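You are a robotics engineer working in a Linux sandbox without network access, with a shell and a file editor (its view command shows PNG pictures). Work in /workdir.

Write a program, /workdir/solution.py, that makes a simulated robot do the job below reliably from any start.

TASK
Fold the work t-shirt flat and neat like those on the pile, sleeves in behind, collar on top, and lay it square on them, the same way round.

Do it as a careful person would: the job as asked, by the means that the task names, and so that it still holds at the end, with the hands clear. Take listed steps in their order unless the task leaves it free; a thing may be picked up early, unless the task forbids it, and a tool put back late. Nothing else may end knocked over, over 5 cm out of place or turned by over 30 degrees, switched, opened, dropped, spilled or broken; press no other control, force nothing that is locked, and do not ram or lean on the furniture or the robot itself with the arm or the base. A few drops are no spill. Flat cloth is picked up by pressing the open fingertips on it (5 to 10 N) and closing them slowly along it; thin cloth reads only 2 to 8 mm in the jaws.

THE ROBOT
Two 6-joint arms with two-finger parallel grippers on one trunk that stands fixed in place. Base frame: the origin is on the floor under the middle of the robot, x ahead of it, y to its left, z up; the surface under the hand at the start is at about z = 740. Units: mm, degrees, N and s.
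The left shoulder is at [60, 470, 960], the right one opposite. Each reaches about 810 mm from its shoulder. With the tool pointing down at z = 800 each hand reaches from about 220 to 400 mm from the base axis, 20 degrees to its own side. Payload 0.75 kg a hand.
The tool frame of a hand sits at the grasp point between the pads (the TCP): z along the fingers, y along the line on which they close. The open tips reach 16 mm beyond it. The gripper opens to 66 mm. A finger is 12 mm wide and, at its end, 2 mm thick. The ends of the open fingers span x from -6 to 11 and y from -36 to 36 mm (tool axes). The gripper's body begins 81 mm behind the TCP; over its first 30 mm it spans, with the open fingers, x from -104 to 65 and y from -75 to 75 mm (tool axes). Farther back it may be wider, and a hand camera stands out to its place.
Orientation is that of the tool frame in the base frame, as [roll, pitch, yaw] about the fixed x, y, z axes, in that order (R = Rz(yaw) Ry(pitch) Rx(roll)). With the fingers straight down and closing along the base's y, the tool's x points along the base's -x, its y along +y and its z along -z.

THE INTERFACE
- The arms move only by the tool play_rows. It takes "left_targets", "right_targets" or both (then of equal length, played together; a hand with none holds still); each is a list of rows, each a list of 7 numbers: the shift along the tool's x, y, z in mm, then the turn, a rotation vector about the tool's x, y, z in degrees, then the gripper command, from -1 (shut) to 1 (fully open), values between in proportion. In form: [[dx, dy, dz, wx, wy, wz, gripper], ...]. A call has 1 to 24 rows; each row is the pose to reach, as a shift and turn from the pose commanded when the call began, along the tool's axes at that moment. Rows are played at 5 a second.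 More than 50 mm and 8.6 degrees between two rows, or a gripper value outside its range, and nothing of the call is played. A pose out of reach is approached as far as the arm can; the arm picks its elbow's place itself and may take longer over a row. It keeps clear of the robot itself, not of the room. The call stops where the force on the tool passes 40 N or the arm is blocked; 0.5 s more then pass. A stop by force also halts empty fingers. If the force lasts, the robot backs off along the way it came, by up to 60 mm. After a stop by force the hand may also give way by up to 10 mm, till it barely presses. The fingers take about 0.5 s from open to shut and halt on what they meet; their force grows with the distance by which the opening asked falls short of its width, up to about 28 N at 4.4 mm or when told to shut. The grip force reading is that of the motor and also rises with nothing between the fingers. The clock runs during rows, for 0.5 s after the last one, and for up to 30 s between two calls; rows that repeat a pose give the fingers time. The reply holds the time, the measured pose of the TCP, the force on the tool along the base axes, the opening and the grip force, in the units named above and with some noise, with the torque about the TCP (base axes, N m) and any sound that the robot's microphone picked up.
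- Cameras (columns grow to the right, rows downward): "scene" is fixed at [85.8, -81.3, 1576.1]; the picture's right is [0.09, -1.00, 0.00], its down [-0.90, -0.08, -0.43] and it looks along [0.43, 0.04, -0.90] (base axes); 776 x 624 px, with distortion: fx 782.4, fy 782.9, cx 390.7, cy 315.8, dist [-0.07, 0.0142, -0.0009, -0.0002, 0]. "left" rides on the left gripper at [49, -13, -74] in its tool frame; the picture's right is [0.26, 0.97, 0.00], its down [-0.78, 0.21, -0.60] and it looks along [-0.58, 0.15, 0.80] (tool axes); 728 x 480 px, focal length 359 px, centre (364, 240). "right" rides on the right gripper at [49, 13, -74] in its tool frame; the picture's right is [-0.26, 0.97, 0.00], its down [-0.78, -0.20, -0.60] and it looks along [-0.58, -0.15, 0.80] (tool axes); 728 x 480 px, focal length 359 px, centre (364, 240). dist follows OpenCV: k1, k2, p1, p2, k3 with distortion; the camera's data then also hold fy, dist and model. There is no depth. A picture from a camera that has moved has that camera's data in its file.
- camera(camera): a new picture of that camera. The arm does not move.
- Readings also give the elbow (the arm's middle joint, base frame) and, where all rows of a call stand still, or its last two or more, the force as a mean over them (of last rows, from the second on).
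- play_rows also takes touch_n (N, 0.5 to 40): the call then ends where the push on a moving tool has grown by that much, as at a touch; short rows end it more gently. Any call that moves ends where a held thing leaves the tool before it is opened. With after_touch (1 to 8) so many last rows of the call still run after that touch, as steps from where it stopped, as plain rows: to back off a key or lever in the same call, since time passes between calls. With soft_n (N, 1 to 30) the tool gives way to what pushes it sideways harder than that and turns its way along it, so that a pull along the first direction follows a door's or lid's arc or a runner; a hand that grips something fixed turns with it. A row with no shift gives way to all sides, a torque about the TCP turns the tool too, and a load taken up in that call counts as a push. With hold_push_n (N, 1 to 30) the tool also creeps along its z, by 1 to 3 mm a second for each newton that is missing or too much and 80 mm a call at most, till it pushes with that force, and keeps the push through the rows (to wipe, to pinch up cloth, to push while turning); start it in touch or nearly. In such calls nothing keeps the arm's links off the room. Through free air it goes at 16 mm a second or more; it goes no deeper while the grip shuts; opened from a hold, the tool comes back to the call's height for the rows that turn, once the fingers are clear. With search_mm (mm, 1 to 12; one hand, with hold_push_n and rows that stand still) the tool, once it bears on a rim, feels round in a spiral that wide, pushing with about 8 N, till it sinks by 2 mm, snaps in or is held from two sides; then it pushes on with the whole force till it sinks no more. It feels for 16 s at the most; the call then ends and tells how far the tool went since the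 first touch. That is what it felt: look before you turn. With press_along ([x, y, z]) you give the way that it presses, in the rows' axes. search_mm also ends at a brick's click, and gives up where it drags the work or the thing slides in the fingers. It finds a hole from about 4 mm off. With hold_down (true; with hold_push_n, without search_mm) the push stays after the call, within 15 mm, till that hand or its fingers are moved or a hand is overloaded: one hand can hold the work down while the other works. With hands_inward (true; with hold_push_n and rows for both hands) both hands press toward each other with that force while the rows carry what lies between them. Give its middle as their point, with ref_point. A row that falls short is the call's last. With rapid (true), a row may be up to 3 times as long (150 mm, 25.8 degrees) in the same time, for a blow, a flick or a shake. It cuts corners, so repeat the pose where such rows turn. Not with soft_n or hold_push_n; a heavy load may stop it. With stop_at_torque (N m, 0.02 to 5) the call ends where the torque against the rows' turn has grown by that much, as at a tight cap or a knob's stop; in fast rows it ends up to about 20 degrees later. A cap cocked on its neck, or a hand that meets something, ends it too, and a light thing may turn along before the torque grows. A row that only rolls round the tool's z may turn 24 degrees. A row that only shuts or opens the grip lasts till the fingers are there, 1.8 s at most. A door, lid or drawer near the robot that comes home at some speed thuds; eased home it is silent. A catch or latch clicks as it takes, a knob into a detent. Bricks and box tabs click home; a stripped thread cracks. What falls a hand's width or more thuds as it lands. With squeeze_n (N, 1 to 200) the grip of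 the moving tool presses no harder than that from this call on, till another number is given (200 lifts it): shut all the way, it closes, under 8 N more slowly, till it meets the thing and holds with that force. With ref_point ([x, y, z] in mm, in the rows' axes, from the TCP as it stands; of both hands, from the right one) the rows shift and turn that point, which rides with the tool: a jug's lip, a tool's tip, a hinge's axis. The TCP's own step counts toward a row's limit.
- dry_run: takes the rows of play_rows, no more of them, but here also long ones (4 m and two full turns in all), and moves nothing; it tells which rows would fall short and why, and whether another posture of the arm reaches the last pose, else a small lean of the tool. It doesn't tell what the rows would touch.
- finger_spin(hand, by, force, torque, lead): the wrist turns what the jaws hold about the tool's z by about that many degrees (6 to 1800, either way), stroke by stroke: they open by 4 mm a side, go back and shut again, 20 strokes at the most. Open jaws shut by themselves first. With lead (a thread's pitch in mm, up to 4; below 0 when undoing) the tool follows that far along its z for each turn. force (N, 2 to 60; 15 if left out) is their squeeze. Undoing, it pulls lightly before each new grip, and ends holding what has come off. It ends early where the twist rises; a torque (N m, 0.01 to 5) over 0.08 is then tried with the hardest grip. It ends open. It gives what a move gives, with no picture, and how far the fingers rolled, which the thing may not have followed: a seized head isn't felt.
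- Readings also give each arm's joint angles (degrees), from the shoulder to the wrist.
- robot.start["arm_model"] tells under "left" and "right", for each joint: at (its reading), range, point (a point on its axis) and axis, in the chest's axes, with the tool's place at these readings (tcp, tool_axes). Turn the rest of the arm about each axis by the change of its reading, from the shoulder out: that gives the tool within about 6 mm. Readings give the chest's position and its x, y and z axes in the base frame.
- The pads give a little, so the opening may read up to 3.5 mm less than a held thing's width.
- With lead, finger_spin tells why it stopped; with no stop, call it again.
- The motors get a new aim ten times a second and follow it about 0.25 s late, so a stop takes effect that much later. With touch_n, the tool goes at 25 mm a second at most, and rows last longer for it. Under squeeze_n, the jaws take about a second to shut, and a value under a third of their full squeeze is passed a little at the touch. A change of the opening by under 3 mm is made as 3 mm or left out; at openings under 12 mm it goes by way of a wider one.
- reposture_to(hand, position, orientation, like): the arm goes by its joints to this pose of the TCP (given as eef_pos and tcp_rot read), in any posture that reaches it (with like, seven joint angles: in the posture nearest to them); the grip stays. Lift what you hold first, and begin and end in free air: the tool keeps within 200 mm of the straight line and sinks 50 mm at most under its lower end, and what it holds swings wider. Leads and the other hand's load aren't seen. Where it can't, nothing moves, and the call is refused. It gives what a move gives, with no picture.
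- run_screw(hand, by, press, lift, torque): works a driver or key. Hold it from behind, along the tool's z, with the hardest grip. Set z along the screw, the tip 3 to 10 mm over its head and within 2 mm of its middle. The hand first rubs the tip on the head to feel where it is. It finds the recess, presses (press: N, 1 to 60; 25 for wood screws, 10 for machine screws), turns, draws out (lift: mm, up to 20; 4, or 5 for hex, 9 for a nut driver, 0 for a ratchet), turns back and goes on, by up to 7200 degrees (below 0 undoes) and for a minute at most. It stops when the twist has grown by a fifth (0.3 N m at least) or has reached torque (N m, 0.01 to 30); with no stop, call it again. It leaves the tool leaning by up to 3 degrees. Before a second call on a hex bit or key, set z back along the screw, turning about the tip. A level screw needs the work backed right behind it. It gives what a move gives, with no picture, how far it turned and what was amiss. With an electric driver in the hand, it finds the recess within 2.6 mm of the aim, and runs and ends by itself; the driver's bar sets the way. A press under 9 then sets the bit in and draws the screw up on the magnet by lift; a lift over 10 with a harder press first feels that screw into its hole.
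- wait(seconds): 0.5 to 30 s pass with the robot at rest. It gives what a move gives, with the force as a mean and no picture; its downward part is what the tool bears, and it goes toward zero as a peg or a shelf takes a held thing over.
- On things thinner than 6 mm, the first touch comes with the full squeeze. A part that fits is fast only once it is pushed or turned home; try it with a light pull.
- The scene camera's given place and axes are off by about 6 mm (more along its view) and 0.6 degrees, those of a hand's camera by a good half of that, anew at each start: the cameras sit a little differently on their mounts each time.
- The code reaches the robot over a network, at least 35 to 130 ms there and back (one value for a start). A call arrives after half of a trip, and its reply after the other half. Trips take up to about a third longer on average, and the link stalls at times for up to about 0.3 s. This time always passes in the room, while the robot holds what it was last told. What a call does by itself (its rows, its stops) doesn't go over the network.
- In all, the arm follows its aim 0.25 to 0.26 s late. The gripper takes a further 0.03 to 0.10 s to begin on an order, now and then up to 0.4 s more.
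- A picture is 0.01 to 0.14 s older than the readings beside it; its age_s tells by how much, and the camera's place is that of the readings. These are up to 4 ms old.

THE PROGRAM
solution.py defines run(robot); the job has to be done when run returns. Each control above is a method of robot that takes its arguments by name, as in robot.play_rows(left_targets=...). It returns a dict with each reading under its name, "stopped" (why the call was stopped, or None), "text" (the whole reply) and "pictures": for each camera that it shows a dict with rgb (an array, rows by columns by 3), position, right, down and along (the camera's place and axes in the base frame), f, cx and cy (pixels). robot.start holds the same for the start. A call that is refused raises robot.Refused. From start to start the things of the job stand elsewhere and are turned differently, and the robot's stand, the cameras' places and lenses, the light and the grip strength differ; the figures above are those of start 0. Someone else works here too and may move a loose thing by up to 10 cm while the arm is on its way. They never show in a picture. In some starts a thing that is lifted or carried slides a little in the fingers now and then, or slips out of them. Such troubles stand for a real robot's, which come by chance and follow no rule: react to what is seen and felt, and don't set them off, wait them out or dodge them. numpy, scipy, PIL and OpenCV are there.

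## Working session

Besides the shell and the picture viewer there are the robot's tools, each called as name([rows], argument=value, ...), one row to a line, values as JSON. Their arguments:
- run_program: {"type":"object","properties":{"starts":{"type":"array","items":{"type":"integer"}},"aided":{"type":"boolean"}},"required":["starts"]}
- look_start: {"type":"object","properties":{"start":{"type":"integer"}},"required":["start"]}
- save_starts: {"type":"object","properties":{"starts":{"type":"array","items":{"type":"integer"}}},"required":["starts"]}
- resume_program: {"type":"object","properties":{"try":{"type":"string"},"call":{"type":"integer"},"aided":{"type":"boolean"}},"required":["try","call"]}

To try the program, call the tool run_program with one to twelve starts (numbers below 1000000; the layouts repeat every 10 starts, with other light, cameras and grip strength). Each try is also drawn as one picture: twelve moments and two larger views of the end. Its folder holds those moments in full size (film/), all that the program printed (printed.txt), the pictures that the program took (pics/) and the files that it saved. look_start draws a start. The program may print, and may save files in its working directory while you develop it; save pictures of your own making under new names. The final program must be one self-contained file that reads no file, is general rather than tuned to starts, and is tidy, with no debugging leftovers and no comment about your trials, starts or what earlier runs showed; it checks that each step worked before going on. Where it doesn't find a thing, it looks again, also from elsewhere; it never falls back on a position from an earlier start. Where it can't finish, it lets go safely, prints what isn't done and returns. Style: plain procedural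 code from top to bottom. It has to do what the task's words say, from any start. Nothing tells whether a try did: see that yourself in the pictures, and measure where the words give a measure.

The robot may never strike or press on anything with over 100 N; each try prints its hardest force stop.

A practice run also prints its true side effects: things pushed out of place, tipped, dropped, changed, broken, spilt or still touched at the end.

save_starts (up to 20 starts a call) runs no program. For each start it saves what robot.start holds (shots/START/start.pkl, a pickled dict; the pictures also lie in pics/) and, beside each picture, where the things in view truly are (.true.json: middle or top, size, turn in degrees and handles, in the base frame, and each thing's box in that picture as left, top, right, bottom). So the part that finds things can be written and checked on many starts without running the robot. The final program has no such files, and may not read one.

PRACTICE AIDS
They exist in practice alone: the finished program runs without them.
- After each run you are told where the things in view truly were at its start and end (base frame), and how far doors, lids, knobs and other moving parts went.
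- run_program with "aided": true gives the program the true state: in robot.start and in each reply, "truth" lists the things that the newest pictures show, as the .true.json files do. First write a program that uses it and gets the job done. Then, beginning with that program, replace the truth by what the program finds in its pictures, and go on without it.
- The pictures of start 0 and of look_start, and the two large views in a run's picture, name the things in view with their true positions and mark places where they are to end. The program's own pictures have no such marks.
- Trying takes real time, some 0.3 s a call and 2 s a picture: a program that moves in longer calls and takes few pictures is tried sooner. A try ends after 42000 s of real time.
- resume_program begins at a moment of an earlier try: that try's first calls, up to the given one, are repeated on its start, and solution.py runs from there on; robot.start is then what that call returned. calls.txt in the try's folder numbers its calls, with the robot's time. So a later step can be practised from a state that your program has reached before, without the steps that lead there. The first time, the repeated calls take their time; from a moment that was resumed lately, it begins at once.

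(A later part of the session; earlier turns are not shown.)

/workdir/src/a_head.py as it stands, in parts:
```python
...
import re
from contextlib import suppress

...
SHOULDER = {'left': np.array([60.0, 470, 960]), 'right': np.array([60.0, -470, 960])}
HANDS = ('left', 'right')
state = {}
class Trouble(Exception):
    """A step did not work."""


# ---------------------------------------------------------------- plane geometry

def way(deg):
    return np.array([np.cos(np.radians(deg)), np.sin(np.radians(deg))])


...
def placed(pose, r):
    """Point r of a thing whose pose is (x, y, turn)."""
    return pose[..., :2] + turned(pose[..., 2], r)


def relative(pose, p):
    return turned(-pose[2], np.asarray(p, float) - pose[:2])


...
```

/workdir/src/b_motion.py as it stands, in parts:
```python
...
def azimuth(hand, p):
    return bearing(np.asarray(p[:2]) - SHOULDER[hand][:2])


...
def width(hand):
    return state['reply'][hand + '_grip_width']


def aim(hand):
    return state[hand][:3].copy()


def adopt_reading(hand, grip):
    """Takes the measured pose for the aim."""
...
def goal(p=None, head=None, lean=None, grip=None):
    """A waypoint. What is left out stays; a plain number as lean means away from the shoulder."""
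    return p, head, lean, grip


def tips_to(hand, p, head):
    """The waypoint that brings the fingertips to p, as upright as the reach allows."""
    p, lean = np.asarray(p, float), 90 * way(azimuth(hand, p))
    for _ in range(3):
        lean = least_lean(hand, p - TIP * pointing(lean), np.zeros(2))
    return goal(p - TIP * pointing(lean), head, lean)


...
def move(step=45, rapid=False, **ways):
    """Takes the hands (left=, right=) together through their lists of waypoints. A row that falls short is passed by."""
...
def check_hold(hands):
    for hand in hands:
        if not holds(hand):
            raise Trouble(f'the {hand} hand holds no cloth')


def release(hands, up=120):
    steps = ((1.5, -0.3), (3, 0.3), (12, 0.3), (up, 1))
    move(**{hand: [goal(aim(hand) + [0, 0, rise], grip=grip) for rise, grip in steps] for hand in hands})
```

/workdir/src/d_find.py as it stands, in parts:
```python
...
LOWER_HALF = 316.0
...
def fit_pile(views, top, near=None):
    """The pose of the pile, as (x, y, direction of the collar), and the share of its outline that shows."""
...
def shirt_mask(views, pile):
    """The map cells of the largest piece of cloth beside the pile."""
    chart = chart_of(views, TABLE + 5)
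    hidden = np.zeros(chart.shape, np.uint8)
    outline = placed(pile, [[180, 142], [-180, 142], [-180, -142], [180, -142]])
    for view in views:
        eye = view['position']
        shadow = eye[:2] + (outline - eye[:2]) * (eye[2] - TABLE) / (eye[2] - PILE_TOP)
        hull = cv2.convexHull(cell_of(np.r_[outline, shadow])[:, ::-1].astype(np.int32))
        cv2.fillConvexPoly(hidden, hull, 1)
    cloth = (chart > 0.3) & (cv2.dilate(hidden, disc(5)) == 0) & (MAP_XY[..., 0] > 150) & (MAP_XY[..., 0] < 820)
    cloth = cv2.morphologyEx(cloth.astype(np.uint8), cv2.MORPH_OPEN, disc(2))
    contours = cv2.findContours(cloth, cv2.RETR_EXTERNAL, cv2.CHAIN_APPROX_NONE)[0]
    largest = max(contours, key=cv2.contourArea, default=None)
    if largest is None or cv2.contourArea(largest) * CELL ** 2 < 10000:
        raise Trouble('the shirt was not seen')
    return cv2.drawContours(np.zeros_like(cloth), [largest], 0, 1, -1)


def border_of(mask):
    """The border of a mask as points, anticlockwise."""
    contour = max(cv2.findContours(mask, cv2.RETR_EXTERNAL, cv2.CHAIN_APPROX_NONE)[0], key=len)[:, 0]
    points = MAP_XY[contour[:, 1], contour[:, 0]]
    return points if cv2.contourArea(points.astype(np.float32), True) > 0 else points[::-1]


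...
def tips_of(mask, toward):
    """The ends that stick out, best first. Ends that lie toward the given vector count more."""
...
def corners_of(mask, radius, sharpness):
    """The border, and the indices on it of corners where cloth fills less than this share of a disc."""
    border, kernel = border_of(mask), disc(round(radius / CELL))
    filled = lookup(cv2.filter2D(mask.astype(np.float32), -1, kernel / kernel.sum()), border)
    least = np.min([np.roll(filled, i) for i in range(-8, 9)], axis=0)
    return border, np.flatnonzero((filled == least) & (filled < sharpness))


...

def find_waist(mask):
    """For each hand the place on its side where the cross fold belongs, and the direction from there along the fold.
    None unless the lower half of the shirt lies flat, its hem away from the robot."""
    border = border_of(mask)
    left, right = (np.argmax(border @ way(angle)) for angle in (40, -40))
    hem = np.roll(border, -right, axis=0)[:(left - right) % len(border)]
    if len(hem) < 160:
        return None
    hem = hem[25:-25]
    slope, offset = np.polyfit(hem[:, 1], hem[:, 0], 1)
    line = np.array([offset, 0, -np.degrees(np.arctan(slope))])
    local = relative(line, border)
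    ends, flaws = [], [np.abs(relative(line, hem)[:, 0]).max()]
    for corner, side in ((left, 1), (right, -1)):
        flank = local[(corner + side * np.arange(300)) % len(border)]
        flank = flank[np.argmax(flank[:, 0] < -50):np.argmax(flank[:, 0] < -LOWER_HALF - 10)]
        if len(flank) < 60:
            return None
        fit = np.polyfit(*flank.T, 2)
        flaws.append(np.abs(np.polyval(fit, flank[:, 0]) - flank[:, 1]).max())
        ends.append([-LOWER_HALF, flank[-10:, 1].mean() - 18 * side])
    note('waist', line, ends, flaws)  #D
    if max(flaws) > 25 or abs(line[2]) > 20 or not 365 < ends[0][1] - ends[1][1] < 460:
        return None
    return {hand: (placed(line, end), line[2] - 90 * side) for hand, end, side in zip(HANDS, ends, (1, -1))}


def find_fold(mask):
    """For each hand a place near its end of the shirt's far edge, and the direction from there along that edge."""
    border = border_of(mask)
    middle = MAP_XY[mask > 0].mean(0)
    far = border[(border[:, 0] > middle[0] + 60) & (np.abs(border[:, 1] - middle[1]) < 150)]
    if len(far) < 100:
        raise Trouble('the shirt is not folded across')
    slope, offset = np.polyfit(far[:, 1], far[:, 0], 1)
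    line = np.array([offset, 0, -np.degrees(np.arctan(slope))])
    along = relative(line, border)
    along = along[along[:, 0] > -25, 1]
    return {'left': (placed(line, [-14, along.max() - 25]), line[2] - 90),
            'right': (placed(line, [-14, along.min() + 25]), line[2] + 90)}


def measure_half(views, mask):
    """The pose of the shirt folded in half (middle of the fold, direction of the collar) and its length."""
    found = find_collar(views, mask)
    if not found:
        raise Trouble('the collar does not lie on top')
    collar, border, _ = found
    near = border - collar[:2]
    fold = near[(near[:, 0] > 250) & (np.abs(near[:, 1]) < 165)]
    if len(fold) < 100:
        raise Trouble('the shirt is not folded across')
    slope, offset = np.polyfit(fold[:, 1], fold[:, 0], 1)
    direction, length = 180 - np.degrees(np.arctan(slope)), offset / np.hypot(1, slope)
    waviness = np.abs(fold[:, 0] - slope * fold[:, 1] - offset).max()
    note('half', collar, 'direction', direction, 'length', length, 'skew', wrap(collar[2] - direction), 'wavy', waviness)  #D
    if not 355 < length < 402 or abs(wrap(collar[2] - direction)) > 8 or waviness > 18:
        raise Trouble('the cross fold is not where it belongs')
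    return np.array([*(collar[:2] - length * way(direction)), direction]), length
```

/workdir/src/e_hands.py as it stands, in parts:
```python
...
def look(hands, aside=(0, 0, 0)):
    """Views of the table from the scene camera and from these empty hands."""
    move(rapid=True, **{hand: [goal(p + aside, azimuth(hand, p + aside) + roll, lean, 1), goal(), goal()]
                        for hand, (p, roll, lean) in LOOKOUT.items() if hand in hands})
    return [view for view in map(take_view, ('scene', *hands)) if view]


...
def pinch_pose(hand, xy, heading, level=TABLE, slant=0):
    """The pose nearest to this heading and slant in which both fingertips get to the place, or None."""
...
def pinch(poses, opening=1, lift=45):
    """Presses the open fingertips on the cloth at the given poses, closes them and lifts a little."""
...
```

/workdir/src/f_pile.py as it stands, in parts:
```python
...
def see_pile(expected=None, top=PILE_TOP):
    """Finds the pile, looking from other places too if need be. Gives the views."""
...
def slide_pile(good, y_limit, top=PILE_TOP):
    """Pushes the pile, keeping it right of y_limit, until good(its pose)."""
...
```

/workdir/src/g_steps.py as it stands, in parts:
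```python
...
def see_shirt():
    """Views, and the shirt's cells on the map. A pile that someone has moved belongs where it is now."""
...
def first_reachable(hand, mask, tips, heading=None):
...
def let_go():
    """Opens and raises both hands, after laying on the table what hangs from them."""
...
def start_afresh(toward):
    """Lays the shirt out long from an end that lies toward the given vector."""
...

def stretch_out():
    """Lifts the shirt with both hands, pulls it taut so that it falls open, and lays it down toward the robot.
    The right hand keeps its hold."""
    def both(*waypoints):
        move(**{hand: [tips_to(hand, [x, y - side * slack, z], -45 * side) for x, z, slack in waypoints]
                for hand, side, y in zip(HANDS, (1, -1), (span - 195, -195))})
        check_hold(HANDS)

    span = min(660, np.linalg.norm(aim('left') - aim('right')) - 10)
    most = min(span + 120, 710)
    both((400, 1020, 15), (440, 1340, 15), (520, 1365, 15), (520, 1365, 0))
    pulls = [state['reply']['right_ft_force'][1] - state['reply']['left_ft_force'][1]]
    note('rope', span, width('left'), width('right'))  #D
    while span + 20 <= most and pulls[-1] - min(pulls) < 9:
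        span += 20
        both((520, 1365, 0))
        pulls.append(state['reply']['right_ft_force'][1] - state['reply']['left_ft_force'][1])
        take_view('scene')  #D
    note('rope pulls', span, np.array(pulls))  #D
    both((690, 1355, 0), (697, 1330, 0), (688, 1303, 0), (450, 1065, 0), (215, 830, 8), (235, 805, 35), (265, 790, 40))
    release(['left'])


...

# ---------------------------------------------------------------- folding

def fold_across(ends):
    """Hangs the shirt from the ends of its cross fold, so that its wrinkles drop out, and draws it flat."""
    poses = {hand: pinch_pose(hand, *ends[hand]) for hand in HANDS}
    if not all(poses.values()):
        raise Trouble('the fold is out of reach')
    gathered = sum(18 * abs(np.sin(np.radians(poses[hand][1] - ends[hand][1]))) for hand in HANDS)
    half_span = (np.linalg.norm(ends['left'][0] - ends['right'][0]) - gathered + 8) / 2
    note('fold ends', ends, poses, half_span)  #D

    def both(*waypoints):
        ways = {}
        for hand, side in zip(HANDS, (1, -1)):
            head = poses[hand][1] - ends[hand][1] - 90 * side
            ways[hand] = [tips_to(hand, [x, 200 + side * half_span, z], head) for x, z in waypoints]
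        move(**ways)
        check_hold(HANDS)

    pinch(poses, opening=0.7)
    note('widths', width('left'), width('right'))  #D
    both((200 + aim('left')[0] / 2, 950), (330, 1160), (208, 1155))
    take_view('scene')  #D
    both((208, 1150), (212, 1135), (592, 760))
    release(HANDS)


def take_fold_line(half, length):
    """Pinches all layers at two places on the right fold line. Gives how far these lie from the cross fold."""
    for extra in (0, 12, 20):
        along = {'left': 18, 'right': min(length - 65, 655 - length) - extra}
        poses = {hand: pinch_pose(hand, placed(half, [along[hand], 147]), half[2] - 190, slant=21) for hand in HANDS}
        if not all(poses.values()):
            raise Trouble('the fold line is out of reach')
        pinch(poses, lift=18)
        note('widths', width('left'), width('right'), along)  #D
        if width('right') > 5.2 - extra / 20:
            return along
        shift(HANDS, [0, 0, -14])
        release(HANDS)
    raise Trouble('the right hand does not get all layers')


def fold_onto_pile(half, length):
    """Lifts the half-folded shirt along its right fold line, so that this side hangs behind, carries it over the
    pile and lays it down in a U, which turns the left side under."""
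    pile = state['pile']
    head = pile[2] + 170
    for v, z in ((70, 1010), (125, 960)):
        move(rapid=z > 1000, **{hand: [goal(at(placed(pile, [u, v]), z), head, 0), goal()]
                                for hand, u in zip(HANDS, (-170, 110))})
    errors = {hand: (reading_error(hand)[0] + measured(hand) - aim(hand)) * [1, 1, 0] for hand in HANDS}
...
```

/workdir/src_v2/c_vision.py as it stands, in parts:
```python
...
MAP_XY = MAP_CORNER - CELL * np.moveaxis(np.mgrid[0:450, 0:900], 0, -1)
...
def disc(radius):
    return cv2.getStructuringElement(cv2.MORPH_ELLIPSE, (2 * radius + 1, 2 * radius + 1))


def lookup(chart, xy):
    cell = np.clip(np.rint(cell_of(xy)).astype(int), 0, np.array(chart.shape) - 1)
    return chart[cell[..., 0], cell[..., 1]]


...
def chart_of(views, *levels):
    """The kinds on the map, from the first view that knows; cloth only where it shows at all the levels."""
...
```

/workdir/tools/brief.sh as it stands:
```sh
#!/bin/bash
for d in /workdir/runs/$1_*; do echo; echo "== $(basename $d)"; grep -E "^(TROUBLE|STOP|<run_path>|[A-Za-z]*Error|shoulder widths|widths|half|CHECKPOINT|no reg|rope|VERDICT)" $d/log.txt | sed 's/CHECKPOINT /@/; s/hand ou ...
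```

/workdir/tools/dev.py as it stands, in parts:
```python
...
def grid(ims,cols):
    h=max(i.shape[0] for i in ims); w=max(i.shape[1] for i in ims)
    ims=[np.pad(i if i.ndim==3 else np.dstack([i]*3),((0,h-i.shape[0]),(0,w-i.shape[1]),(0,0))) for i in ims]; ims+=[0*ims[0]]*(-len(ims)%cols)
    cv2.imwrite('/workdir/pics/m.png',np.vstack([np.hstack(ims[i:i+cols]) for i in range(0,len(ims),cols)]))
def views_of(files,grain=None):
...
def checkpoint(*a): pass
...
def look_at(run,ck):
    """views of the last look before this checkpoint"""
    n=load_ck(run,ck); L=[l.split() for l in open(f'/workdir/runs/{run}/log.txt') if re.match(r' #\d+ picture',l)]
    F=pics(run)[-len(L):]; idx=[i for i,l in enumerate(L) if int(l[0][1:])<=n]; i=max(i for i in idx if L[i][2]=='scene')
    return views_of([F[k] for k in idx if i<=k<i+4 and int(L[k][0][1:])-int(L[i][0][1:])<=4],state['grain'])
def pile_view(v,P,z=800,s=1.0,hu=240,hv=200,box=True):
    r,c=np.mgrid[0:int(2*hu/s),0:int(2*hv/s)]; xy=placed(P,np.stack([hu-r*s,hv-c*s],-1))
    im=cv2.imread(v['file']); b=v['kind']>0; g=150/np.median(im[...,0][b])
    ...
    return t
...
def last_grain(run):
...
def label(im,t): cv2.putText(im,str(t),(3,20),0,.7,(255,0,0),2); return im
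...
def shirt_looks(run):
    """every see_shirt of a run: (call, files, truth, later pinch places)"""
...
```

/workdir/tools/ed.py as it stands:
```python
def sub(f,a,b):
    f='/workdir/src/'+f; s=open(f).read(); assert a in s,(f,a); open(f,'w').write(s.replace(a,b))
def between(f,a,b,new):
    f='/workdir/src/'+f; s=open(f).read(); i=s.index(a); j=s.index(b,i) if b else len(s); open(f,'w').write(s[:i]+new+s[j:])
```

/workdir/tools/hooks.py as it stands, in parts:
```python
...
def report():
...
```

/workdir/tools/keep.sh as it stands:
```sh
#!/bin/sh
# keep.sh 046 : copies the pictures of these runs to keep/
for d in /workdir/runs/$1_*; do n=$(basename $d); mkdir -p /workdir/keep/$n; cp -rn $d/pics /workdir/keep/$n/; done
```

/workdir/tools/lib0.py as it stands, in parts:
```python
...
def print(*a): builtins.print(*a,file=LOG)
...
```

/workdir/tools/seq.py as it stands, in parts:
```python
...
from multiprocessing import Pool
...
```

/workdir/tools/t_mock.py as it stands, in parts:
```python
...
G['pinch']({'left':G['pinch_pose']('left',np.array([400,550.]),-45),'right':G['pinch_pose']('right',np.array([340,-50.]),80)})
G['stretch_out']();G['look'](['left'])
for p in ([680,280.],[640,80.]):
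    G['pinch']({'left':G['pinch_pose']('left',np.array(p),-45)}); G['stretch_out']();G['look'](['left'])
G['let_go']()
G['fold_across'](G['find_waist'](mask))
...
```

```bash
cd /workdir
python3 - <<'E'
exec(open('/workdir/tools/ed.py').read())
sub('a_head.py','''    """A step did not work."""
''','''    """A step did not work."""


class Untidy(Trouble):
    """The shirt lies folded in half, but not well enough to go on."""
''')
sub('d_find.py','''    contours = cv2.findContours(cloth, cv2.RETR_EXTERNAL''','''    cloth = cv2.morphologyEx(cloth, cv2.MORPH_CLOSE, disc(3))
    contours = cv2.findContours(cloth, cv2.RETR_EXTERNAL''')
between('d_find.py','def find_waist','def find_fold','''def find_far_edge(border):
    """The pose of the cloth's far edge and the indices of its left and right end. None unless it is long and straight."""
    left, right = (np.argmax(border @ way(angle)) for angle in (40, -45))
    points = np.roll(border, -right, axis=0)[:(left - right) % len(border)][25:-25]
    if len(points) < 110:
        return None
    slope, offset = np.polyfit(points[:, 1], points[:, 0], 1)
    line = np.array([offset, 0, -np.degrees(np.arctan(slope))])
    return (line, left, right) if abs(line[2]) < 20 and np.abs(relative(line, points)[:, 0]).max() < 22 else None


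def find_waist(mask):
    """For each hand the place on its side where the cross fold belongs, and the direction from there along the fold.
    None unless the lower half of the shirt lies flat, its hem away from the robot."""
    border = border_of(mask)
    hem = find_far_edge(border)
    if not hem:
        return None
    line, left, right = hem
    local, ends, flaws = relative(line, border), [], []
    for corner, side in ((left, 1), (right, -1)):
        flank = local[(corner + side * np.arange(300)) % len(border)]
        flank = flank[np.argmax(flank[:, 0] < -50):np.argmax(flank[:, 0] < -260)]
        if len(flank) < 60:
            return None
        fit = np.polyfit(*flank.T, 1)
        flaws.append(np.abs(np.polyval(fit, flank[:, 0]) - flank[:, 1]).max())
        ends.append([-LOWER_HALF, np.polyval(fit, -LOWER_HALF) - 18 * side])
    note('waist', line, np.array(ends).ravel(), np.array(flaws))  #D
    if max(flaws) > 22 or not 380 < ends[0][1] - ends[1][1] < 465:
        return None
    return {hand: (placed(line, end), line[2] - 90 * side) for hand, end, side in zip(HANDS, ends, (1, -1))}


''')
sub('d_find.py',"raise Trouble('the collar does","raise Untidy('the collar does")
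sub('d_find.py',"raise Trouble('the cross fold is","raise Untidy('the cross fold is")
sub('d_find.py',"355 < length < 402","345 < length < 385")
between('g_steps.py','def stretch_out','# ---------------------------------------------------------------- folding','''def stretch_out(away):
    """Lifts the shirt with both hands, so that it falls open, and lays it down away from the robot or toward it.
    The right hand keeps its hold."""
    gap = np.linalg.norm(aim('left') - aim('right'))
    right, span = (-105, min(gap, 670)) if away else (-195, min(gap + 90, 685))
    note('rope', away, gap, width('left'), width('right'))  #D

    def both(*waypoints):
        move(left=[tips_to('left', [x - behind, right + span - slack, z], -45) for x, behind, z, slack in waypoints],
             right=[tips_to('right', [x, right + slack, z], 45) for x, _, z, slack in waypoints])
        check_hold(HANDS)

    if away:
        both((340, 0, 950, 20), (275, 0, 1270, 0))
        both((280, 0, 1160, 0), (430, 40, 930, 0), (640, 110, 815, 5), (635, 110, 785, 20))
    else:
        both((480, 60, 1020, 50), (470, 0, 1340, 20), (520, 0, 1365, 0))
        both((690, 0, 1355, 0), (697, 0, 1320, 0), (690, 0, 1285, 0), (450, 0, 1045, 0), (215, 0, 815, 8),
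             (235, 0, 795, 35), (260, 0, 790, 40))
        move(right=[goal(head=0)])
    release(['left'])


def spread_out(away):
    """Holds the shirt by the cuff at its right end. Held at the hem too and laid away from the robot, it shows its
    other cuff; held at both cuffs and laid toward the robot, it lies flat. Gives the ends of the cross fold."""
    mask = see_shirt()[1]
    poses = {'right': first_reachable('right', mask, tips_of(mask, [0, -3])[:2])}
    side, was_away = int(away), False
    for _ in range(6):
        checkpoint('unspread')  #D
        held = poses['right'][0] if poses else aim('right')
        border, corners = corners_of(mask, 40, 0.42)
        ends = [p for p in border[corners] if np.linalg.norm(p - held[:2]) > 400]
        poses['left'] = first_reachable('left', mask, sorted(ends, key=lambda p: -p @ [side, 0.8]), -45)
        pinch(poses, opening=0.4)
        stretch_out(away)
        mask = see_shirt()[1]
        waist = not away and find_waist(mask)
        if waist:
            release(['right'])
            return waist
        poses, side = {}, -1 if away else 1
        away, was_away = not away and (not was_away or bool(find_far_edge(border_of(mask)))), away
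    raise Trouble('the shirt did not fall open')


''')
sub('g_steps.py','both((208, 1150), (212, 1135), (592, 760))','both((205, 1120), (220, 1055), (400, 990), (608, 758))')
between('g_steps.py','def take_fold_line','def fold_onto_pile','''def take_fold_line(half, length):
    """Pinches all layers at two places on the right fold line. Gives how far these lie from the cross fold."""
    along = {'left': 18, 'right': np.clip(633 - length, 260, 275)}
    poses = {hand: pinch_pose(hand, placed(half, [along[hand], 147]), half[2] - 190, slant=21) for hand in HANDS}
    if not all(poses.values()):
        raise Untidy('the fold line is out of reach')
    pinch(poses, lift=18)
    note('widths', width('left'), width('right'), along['right'])  #D
    if width('right') < 5:
        raise Untidy('the right hand does not get all layers')
    return along


''')
E
cat > src/z_run.py <<'E'


def fold_shirt():
    """Folds the shirt onto the pile. An untidy half is first smoothed, next spread anew, and then begun afresh."""
    ends = chain([[0, 0.2]], cycle([[0, -3], [0, 3]]))
    remedy = 'afresh'
    for _ in range(ATTEMPTS):
        try:
            if remedy != 'smooth':
                slide_pile(out_of_the_way, 50)
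            if remedy == 'afresh':
                start_afresh(next(ends))
            fold_across(find_fold(see_shirt()[1]) if remedy == 'smooth' else spread_out(away=remedy == 'afresh'))
            measure_half(*see_shirt())
            slide_pile(within_reach, -45)
            checkpoint('ready')  #D
            return fold_onto_pile(*measure_half(*see_shirt()))
        except Untidy as trouble:
            note('TROUBLE', trouble)  #D
            remedy = {'afresh': 'smooth', 'smooth': 'spread', 'spread': 'afresh'}[remedy]
        except Trouble as trouble:
            note('TROUBLE', trouble)  #D
            remedy = 'afresh'
        let_go()
    raise Trouble('the shirt could not be folded')


def begin(robot):
    state.update(robot=robot, reply=robot.start, grain=np.zeros(MAP_XY.shape[:2], np.float32),
                 change={hand: np.zeros(6) for hand in HANDS})
    for hand in HANDS:
        adopt_reading(hand, 1)
E
sed -i 's/^from contextlib import suppress/from contextlib import suppress\nfrom itertools import chain, cycle/; s/^HANDS = (.left., .right.)/&\nATTEMPTS = 10/' src/a_head.py
cat > exp.py <<'E'
ATTEMPTS = 2
def run(robot):
    try:
        begin(robot)
        see_pile(); state['home'] = state['pile']
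        fold_shirt()
        look(HANDS); report()
        checkpoint('laid')
    except Exception:
        note(_tb.format_exc())
E
sed -i "s/G\['stretch_out'\]();G\['look'\](\['left'\])\$/G['stretch_out'](True);G['look'](['left'])/" tools/t_mock.py; sed -i "s/^G\['let_go'\]()/G['pinch']({'left':G['pinch_pose']('left',np.array([252,380.]),-45)}); G['stretch_out'](False);G['let_go']()/" tools/t_mock.py
python3 tools/mk.py exp.py && python3 tools/t_mock.py 050_start49 | grep -E "rope|waist|widths"
cat > /tmp/b.py <<'E'
exec(open('/workdir/tools/dev.py').read())
def note(*a): print('   ',*a)
for run in ['052_start63','052_start64','052_start66','052_start68','051_start58','050_start46']:
    g=last_grain(run)
    for n,F,t,P in shirt_looks(run)[1:]:
        m=shirt_mask(views_of(F,g),np.array([400,-450,0.])); w=find_waist(m); print(run,n,bool(find_far_edge(border_of(m))),w and [np.round(v[0]) for v in w.values()])
E
python3 /tmp/b.py | grep -v "False None"
```

```text
    waist [615.6   0.   -6.3] [-316.   336.8 -316.   -99.8] [1.8 9.8]
052_start63 76 True [array([338., 369.]), array([291., -65.])]
    waist [600.1   0.   -0.8] [-316.   502.8 -316.  -105. ] [27.2 23.2]
052_start63 94 True None
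052_start64 43 True None
    waist [585.2   0.  -10.7] [-316.   293.1 -316.  -103.9] [1.8 7.9]
052_start64 153 True [array([329., 347.]), array([255., -44.])]
052_start66 24 True None
    waist [633.9   0.   -3. ] [-316.   384.3 -316.   -50.9] [1.7 2.2]
052_start66 128 True [array([338., 400.]), array([316., -34.])]
    waist [602.4   0.    0.9] [-316.   503.7 -316.   -88.2] [27.9 19.9]
052_start66 146 True None
    waist [602.5   0.    0.9] [-316.   503.4 -316.   -87.6] [27.8 19.6]
052_start66 172 True None
    waist [597.    0.   -7.2] [-316.   345.7 -316.   -98.3] [8.2 1.4]
052_start68 78 True [array([327., 382.]), array([271., -58.])]
    waist [602.6   0.  -10. ] [-316.   299.3 -316.  -136.4] [3.4 2.6]
052_start68 136 True [array([344., 350.]), array([268., -79.])]
    waist [386.2   0.  -17.7] [-316.   527.7 -316.   282.4] [47.5 10.8]
051_start58 23 True None
    waist [603.3   0.   -0.8] [-316.   339.1 -316.   -98.6] [ 7.9 11.7]
051_start58 41 True [array([292., 344.]), array([286., -94.])]
    waist [609.6   0.   -1.3] [-316.   329.5 -316.   -98.5] [1.3 7.3]
051_start58 59 True [array([301., 337.]), array([291., -91.])]
    waist [601.1   0.    0.1] [-316.   422.7 -316.   111.3] [23.4 38.7]
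051_start58 77 True None
    waist [630.7   0.   11. ] [-316.   514.2 -316.   137.9] [21.4 26.4]
050_start46 42 True None
    waist [556.5   0.   -0.5] [-316.   405.1 -316.   -72. ] [21.8 53.9]
050_start46 125 True None
    waist [587.1   0.   -0.4] [-316.   463.  -316.   -39.5] [31.8 32.6]
050_start46 144 True None
    waist [587.1   0.   -0.4] [-316.   462.3 -316.   -39.4] [31.4 32.6]
050_start46 152 True None
    waist [360.1   0.  -19.4] [-316.   514.4 -316.   390.4] [31.9 39. ]
050_start46 170 True None
    waist [652.1   0.   14.9] [-316.   373.7 -316.   200.7] [47.4 15.6]
050_start46 188 True None
    waist [605.4   0.    3.7] [-316.   417.2 -316.   -11.6] [22.4  7.7]
050_start46 207 True None
    waist [607.1   0.    1.4] [-316.   372.6 -316.   -51. ] [3.2 7.4]
050_start46 244 True [array([282., 365.]), array([292., -59.])]Traceback (most recent call last):
  File "/workdir/tools/t_mock.py", line 9, in <module>
    G['pinch']({'left':G['pinch_pose']('left',np.array([252,380.]),-45)}); G['stretch_out'](False);G['let_go']()
                                                                           ~~~~~~~~~~~~~~~~^^^^^^^
  File "solution", line 962, in stretch_out
  File "solution", line 953, in both
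  File "solution", line 144, in tips_to
  File "solution", line 110, in least_lean
Trouble: the left hand cannot reach [199. 481. 815.]
```

```bash
cd /workdir && python3 - <<'E'
exec(open('/workdir/tools/ed.py').read())
sub('b_motion.py','''    p, lean = np.asarray(p, float), 90 * way(azimuth(hand, p))
''','''    p = np.asarray(p, float)
    lean = 90 * way(azimuth(hand, p)) * (np.linalg.norm(p - SHOULDER[hand]) > 600)
''')
sub('d_find.py','380 < ends','408 < ends')
sub('g_steps.py','''(697, 0, 1320, 0), (690, 0, 1285, 0), (450, 0, 1045, 0), (215, 0, 815, 8),
             (235, 0, 795, 35), (260, 0, 790, 40))''','''(706, 0, 1305, 0), (696, 0, 1268, 0), (450, 0, 1022, 0), (220, 0, 795, 10),
             (235, 0, 790, 35), (260, 0, 790, 40))''')
E
python3 tools/mk.py exp.py && python3 tools/t_mock.py 050_start49 | grep -E "rope|waist|widths"
```

```text
rope True 601.05 6 6
rope True 376.23 6 6
rope True 177.2 6 6
rope False 597.47 6 6
waist [688.   0.  -0.] [-316.  330. -316.  -80.] [0. 0.]
widths 6 6
widths 6 6 260
```

run_program(starts=[69,70,71,72,73,75,78], aided=true)

```text
start 69: the program ran to its end; ended at 222 s after 133 calls; force stops 0; side effects: ts pile was pushed out of place; picture: runs/054_start69/film.png
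truly, at the start (base frame, mm): work t-shirt middle [478.0, 14.0, 782.0], its own corners (two of the hem, then the upper outer ends) [[463.0, 75.0, 742.0], [390.0, 38.0, 741.0], [499.0, -55.0, 741.0], [406.0, 150.0, 741.0]], the middle of its top edge [505.0, 12.0, 748.0], 13% lying open; folded work shirt middle [455.0, -424.0, 769.0], turned -100.0 degrees; folded work shirt middle [458.0, -433.0, 749.0], turned -103.0 degrees
truly, at the end (base frame, mm): work t-shirt middle [440.0, -303.0, 790.0], its own corners (two of the hem, then the upper outer ends) [[548.0, -380.0, 781.0], [490.0, -445.0, 781.0], [507.0, -312.0, 780.0], [441.0, -355.0, 794.0]], the middle of its top edge [544.0, -466.0, 781.0], 30% lying open

start 70: the program ran to its end; ended at 250 s after 153 calls; force stops 0; side effects: ts pile was pushed out of place; picture: runs/054_start70/film.png
truly, at the start (base frame, mm): work t-shirt middle [479.0, -78.0, 782.0], its own corners (two of the hem, then the upper outer ends) [[448.0, -24.0, 742.0], [388.0, -80.0, 741.0], [519.0, -139.0, 741.0], [373.0, 32.0, 741.0]], the middle of its top edge [506.0, -73.0, 748.0], 13% lying open
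truly, at the end (base frame, mm): work t-shirt middle [429.0, -312.0, 790.0], its own corners (two of the hem, then the upper outer ends) [[580.0, -364.0, 781.0], [474.0, -443.0, 781.0], [498.0, -346.0, 780.0], [418.0, -329.0, 786.0]], the middle of its top edge [555.0, -459.0, 781.0], 31% lying open

start 71: the program ran to its end; ended at 258 s after 153 calls; force stops 0; side effects: ts pile was pushed out of place; picture: runs/054_start71/film.png
truly, at the start (base frame, mm): work t-shirt middle [374.0, 172.0, 782.0], its own corners (two of the hem, then the upper outer ends) [[331.0, 218.0, 742.0], [286.0, 149.0, 741.0], [427.0, 123.0, 741.0], [245.0, 254.0, 741.0]], the middle of its top edge [399.0, 183.0, 748.0], 13% lying open; folded work shirt middle [399.0, -268.0, 769.0], turned -80.0 degrees; folded work shirt middle [404.0, -267.0, 749.0], turned -83.0 degrees
truly, at the end (base frame, mm): work t-shirt middle [429.0, -282.0, 789.0], its own corners (two of the hem, then the upper outer ends) [[556.0, -340.0, 781.0], [470.0, -391.0, 781.0], [477.0, -289.0, 780.0], [448.0, -339.0, 790.0]], the middle of its top edge [567.0, -428.0, 781.0], 32% lying open

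start 72: the program ran to its end; ended at 238 s after 142 calls; force stops 0; side effects: ts pile was pushed out of place; picture: runs/054_start72/film.png
truly, at the start (base frame, mm): work t-shirt middle [353.0, 138.0, 782.0], its own corners (two of the hem, then the upper outer ends) [[338.0, 200.0, 742.0], [265.0, 161.0, 741.0], [375.0, 69.0, 741.0], [280.0, 273.0, 741.0]], the middle of its top edge [380.0, 136.0, 748.0], 13% lying open; folded work shirt middle [399.0, -308.0, 769.0], turned -74.0 degrees; folded work shirt middle [404.0, -314.0, 749.0], turned -76.0 degrees
truly, at the end (base frame, mm): work t-shirt middle [438.0, -262.0, 790.0], its own corners (two of the hem, then the upper outer ends) [[579.0, -331.0, 781.0], [467.0, -356.0, 781.0], [470.0, -259.0, 780.0], [448.0, -311.0, 790.0]], the middle of its top edge [557.0, -419.0, 781.0], 31% lying open

start 73: the program ran to its end; ended at 179 s after 114 calls; force stops 0; side effects: none; picture: runs/054_start73/film.png
truly, at the start (base frame, mm): work t-shirt middle [439.0, -140.0, 782.0], its own corners (two of the hem, then the upper outer ends) [[433.0, -77.0, 742.0], [355.0, -103.0, 741.0], [450.0, -211.0, 741.0], [388.0, 5.0, 741.0]], the middle of its top edge [466.0, -146.0, 748.0], 13% lying open; folded work shirt middle [491.0, -438.0, 769.0], turned -102.0 degrees; folded work shirt middle [493.0, -444.0, 749.0], turned -105.0 degrees
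truly, at the end (base frame, mm): work t-shirt middle [488.0, 193.0, 747.0], its own corners (two of the hem, then the upper outer ends) [[315.0, -39.0, 742.0], [323.0, 447.0, 749.0], [470.0, 448.0, 741.0], [512.0, -30.0, 741.0]], the middle of its top edge [318.0, 170.0, 747.0], 50% lying open; folded work shirt middle [491.0, -438.0, 769.0], turned -102.0 degrees; folded work shirt middle [493.0, -444.0, 749.0], turned -105.0 degrees

start 75: the program ran to its end; ended at 264 s after 164 calls; force stops 0; side effects: ts pile was pushed out of place; picture: runs/054_start75/film.png
truly, at the start (base frame, mm): work t-shirt middle [418.0, -7.0, 782.0], its own corners (two of the hem, then the upper outer ends) [[408.0, 56.0, 742.0], [332.0, 23.0, 741.0], [435.0, -77.0, 741.0], [355.0, 133.0, 741.0]], the middle of its top edge [445.0, -11.0, 748.0], 13% lying open; folded work shirt middle [386.0, -465.0, 769.0], turned -87.0 degrees; folded work shirt middle [391.0, -471.0, 749.0], turned -90.0 degrees
truly, at the end (base frame, mm): work t-shirt middle [432.0, -312.0, 791.0], its own corners (two of the hem, then the upper outer ends) [[562.0, -389.0, 781.0], [481.0, -432.0, 781.0], [466.0, -295.0, 780.0], [447.0, -372.0, 792.0]], the middle of its top edge [539.0, -466.0, 781.0], 30% lying open

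start 78: the program ran to its end; ended at 256 s after 158 calls; force stops 0; side effects: ts pile was pushed out of place; picture: runs/054_start78/film.png
truly, at the start (base frame, mm): work t-shirt middle [394.0, -4.0, 782.0], its own corners (two of the hem, then the upper outer ends) [[388.0, 59.0, 742.0], [310.0, 31.0, 741.0], [407.0, -75.0, 741.0], [340.0, 140.0, 741.0]], the middle of its top edge [421.0, -9.0, 748.0], 13% lying open; folded work shirt middle [411.0, -416.0, 769.0], turned -78.0 degrees; folded work shirt middle [416.0, -417.0, 749.0], turned -81.0 degrees
truly, at the end (base frame, mm): work t-shirt middle [443.0, -306.0, 790.0], its own corners (two of the hem, then the upper outer ends) [[613.0, -365.0, 781.0], [518.0, -421.0, 781.0], [476.0, -305.0, 780.0], [450.0, -331.0, 796.0]], the middle of its top edge [577.0, -433.0, 781.0], 29% lying open
```

```bash
cd /workdir; tools/keep.sh 054; tools/brief.sh 054; python3 tools/seq.py 7 $(ls runs | grep ^054)
```

```text
== 054_start69
@unspread 26|rope True 590.07 7.0 2.4|@unspread 43|rope False 650.92 3.7 2.4|STOP None ["left  (row 3: the arm would meet the robot's body; short by 5.0 mm and 0.0 degrees)"]|widths 4.0 2.2|half [ 247.   198.  -182.3] direction 179.32 length 365.42 skew -1.64 wavy 1.35|no registration right|@ready 102|half [ 247.   198.  -182.3] direction 179.37 length 365.46 skew -1.69 wavy 1.43|widths 6.6 6.6 267.54|@hang 124|@laid 133|
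== 054_start70
@unspread 28|rope True 633.59 4.0 4.0|@unspread 45|rope False 646.9 2.9 4.0|STOP None ["left  (row 3: the arm would meet the robot's body; short by 5.0 mm and 0.0 degrees)"]|widths 3.2 4.3|half [ 246.  201. -180.] direction 179.47 length 369.13 skew 0.53 wavy 2.55|@ready 122|half [ 245.   200.  -179.2] direction 179.52 length 370.37 skew 1.23 wavy 2.57|widths 6.5 6.1 262.63|@hang 144|@laid 153|
== 054_start71
@unspread 37|rope True 642.3 3.6 3.7|@unspread 54|rope False 653.7 4.8 3.6|widths 3.9 3.6|half [ 259.   191.  -180.7] direction 181.38 length 371.21 skew -2.12 wavy 2.63|@ready 122|half [ 267.   184.  -177.8] direction 181.47 length 363.68 skew 0.74 wavy 1.88|widths 6.6 7.0 269.32|@hang 144|@laid 153|
== 054_start72
@unspread 37|rope True 615.7 2.9 3.8|@unspread 53|rope False 651.16 3.2 3.5|widths 3.8 3.8|half [ 249.   189.  -180.7] direction 179.1 length 376.37 skew 0.16 wavy 3.15|@ready 110|half [ 249.   189.  -180.7] direction 179.04 length 376.35 skew 0.21 wavy 3.32|widths 5.5 6.7 260.0|@hang 133|@laid 142|
== 054_start73
@unspread 28|rope True 659.77 5.0 5.0|@unspread 45|rope False 653.42 3.2 4.8|widths 3.2 3.5|half [ 276.   179.  -178.5] direction 179.63 length 336.9 skew 1.9 wavy 2.79|TROUBLE the cross fold is not where it belongs|widths 4.5 7.2|half [ 298.   173.  -176.9] direction 180.65 length 335.58 skew 2.4 wavy 2.29|TROUBLE the cross fold is not where it belongs|<run_path>.Trouble: the shirt could not be folded|
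== 054_start75
@unspread 27|no registration left|rope True 645.41 7.2 3.3|@unspread 44|rope False 637.0 3.3 3.3|STOP None ["left  (row 3: the arm would meet the robot's body; short by 5.0 mm and 0.0 degrees)"]|widths 3.5 3.3|half [ 264.   218.  -181.5] direction 181.34 length 360.76 skew -2.89 wavy 1.89|@ready 132|half [ 265.   219.  -182.3] direction 181.38 length 359.82 skew -3.67 wavy 1.91|widths 6.3 5.7 273.18|@hang 155|@laid 164|
== 054_start78
@unspread 28|rope True 655.93 4.2 3.4|@unspread 45|no registration left|rope False 642.46 3.6 3.1|STOP None ["left  (row 3: the arm would meet the robot's body; short by 5.0 mm and 0.0 degrees)"]|widths 3.1 3.1|half [ 256.  187. -180.] direction 181.73 length 358.08 skew -1.73 wavy 4.52|@ready 125|half [ 262.  183. -177.] direction 181.9 length 352.35 skew 1.07 wavy 4.65|widths 6.3 6.5 275.0|@hang 149|@laid 158|
```

View /workdir/pics/m.png

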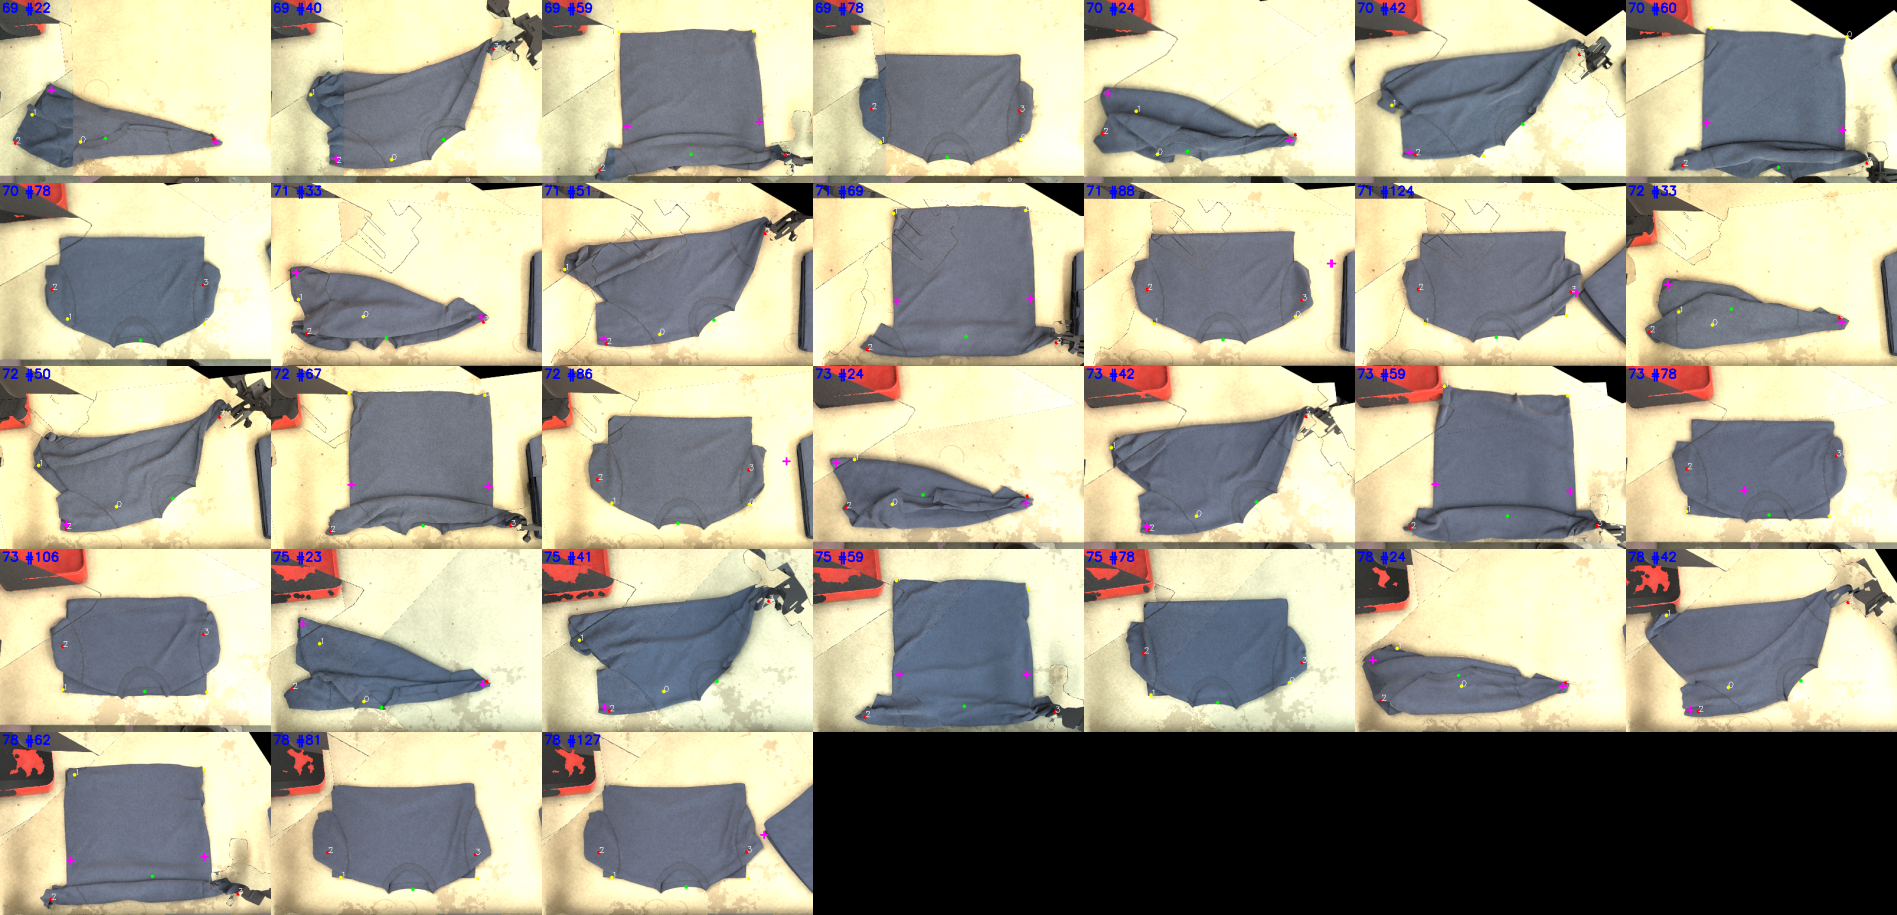

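```bash
cd /workdir
cat > tools/end.py <<'E'
# end.py ck runs... : pile-frame views at a checkpoint
exec(open('/workdir/tools/dev.py').read())
ims=[]
for run in sys.argv[2:]:
    for ck in sys.argv[1].split(','):
        if not glob.glob(f'/workdir/runs/{run}/ck_{ck}*'): continue
        V=look_at(run,ck)
        for v in [V[0],V[-1]]: ims.append(label(pile_view(v,state['pile'],795,s=1.25),run[9:]+' '+ck))
grid(ims,6)
E
for d in runs/054*; do echo $d; grep REPORT $d/log.txt | tail -1; done; python3 tools/end.py laid $(ls runs | grep ^054)
```

```text
runs/054_start69
REPORT corners [[135, 144], [-198, 124], [-177, -144], [159, -129]] neck [167.7   2.5] own [[95, 48], [122, -33], [15, 47], [20, -31]] top 824.0
runs/054_start70
REPORT corners [[134, 144], [-200, 117], [-154, -171], [159, -143]] neck [167.9  16.2] own [[101, 88], [110, -43], [42, 29], [-15, -27]] top 820.0
runs/054_start71
REPORT corners [[131, 138], [-213, 137], [-211, -149], [127, -132]] neck [151.9  16.1] own [[77, 64], [61, -34], [-12, 36], [7, -17]] top 812.0
runs/054_start72
REPORT corners [[129, 153], [-203, 122], [-202, -157], [133, -139]] neck [154.4   8.2] own [[92, 74], [52, -32], [-27, 22], [4, -24]] top 821.0
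runs/054_start73
runs/054_start75
REPORT corners [[140, 150], [-180, 131], [-174, -152], [136, -137]] neck [161.3  -6.7] own [[111, 56], [100, -34], [-20, 31], [31, -28]] top 837.0
runs/054_start78
REPORT corners [[115, 145], [-191, 111], [-160, -169], [139, -146]] neck [155.   14.6] own [[122, 84], [109, -25], [-7, 11], [-2, -25]] top 823.0
```

View /workdir/pics/m.png

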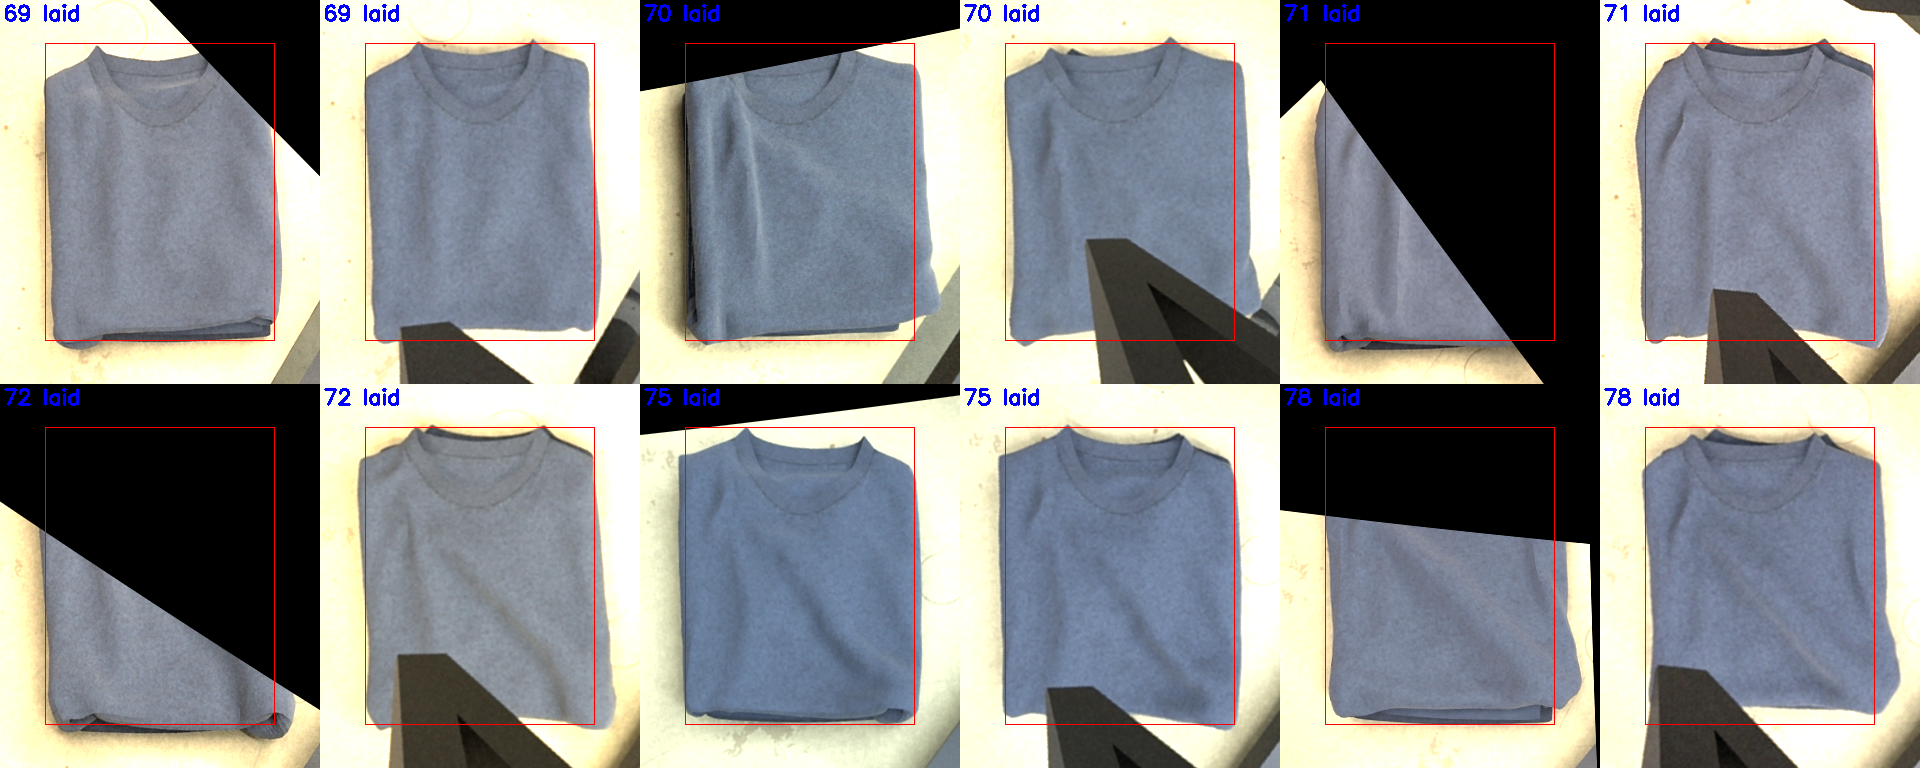

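```bash
cd /workdir && cat > /tmp/c.py <<'E'
exec(open('/workdir/tools/dev.py').read())
ims=[]
for run in ['052_start63','052_start66']+[r for r in sorted(os.listdir('runs')) if r.startswith('054') and '73' not in r]:
    V=look_at(run,'laid'); P=state['pile']; T=state['true_pile']
    out=[]
    for top in (779,790,800):
        pose,s=fit_pile(V,top,P); out.append((np.round([*relative(P,pose[:2]),pose[2]-P[2]]),round(float(s),2)))
    print(run,len(V),'true-est',relative(P,T[:,:2]).ravel(),T[:,2]-P[2],*out)
    r,c=np.mgrid[0:260,0:220]; xy=placed(P,np.stack([260-r*2.,220-c*2.],-1))
    for VV in (V,V[::-1]):
        im=np.dstack([(lookup(chart_of(VV,746,790),xy)*127+128).astype(np.uint8)]*3).copy()
        cv2.rectangle(im,(110-71,130-93),(110+71,130+93),(0,0,255),1); ims.append(label(im,run[9:]))
grid(ims,8)
E
python3 /tmp/c.py
```

```text
052_start63 3 true-est [ 16.4 -11.3  10.1   1.6] [-0.5  1.5] (array([-17.,  10.,  -2.]), 0.32) (array([-15.,   7.,  -2.]), 0.43) (array([-17.,   6.,  -1.]), 0.44)
052_start66 3 true-est [  7.  -11.6   8.8   2.6] [-0.1 -0.1] (array([27., 25.,  1.]), 0.38) (array([22., 21.,  0.]), 0.36) (array([21., 19.,  1.]), 0.34)
054_start69 3 true-est [ 9.5 -1.8 12.1 10.5] [ 0.6 -0.4] (array([1., 6., 2.]), 0.45) (array([2., 3., 2.]), 0.52) (array([ 1., -1.,  2.]), 0.67)
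054_start70 3 true-est [24.  -8.8 23.4 -2.4] [ 2.7 -0.3] (array([1., 6., 2.]), 0.43) (array([1., 3., 2.]), 0.45) (array([ 1., -1.,  2.]), 0.49)
054_start71 3 true-est [ 11.1 -12.5  24.3  -8.1] [ 4.8 -1.2] (array([ 0., 15.,  2.]), 0.37) (array([-2., 15.,  1.]), 0.41) (array([-1., 15.,  1.]), 0.37)
054_start72 3 true-est [-3.2 -1.7  4.   5.5] [ 2.2 -0.8] (array([ 8., 13.,  4.]), 0.39) (array([ 1., 11.,  3.]), 0.41) (array([-2.,  8.,  2.]), 0.45)
054_start75 3 true-est [ 15.2 -11.3  15.4   0.9] [ 0.7 -1.3] (array([ 1., 16.,  1.]), 0.47) (array([ 1., 14.,  1.]), 0.54) (array([-1., 10.,  1.]), 0.55)
054_start78 3 true-est [ 10.9 -15.1  15.   -4.1] [-1.1 -3.1] (array([ 6., 10.,  2.]), 0.43) (array([-1.,  4.,  1.]), 0.49) (array([ 0., -0.,  0.]), 0.54)
```

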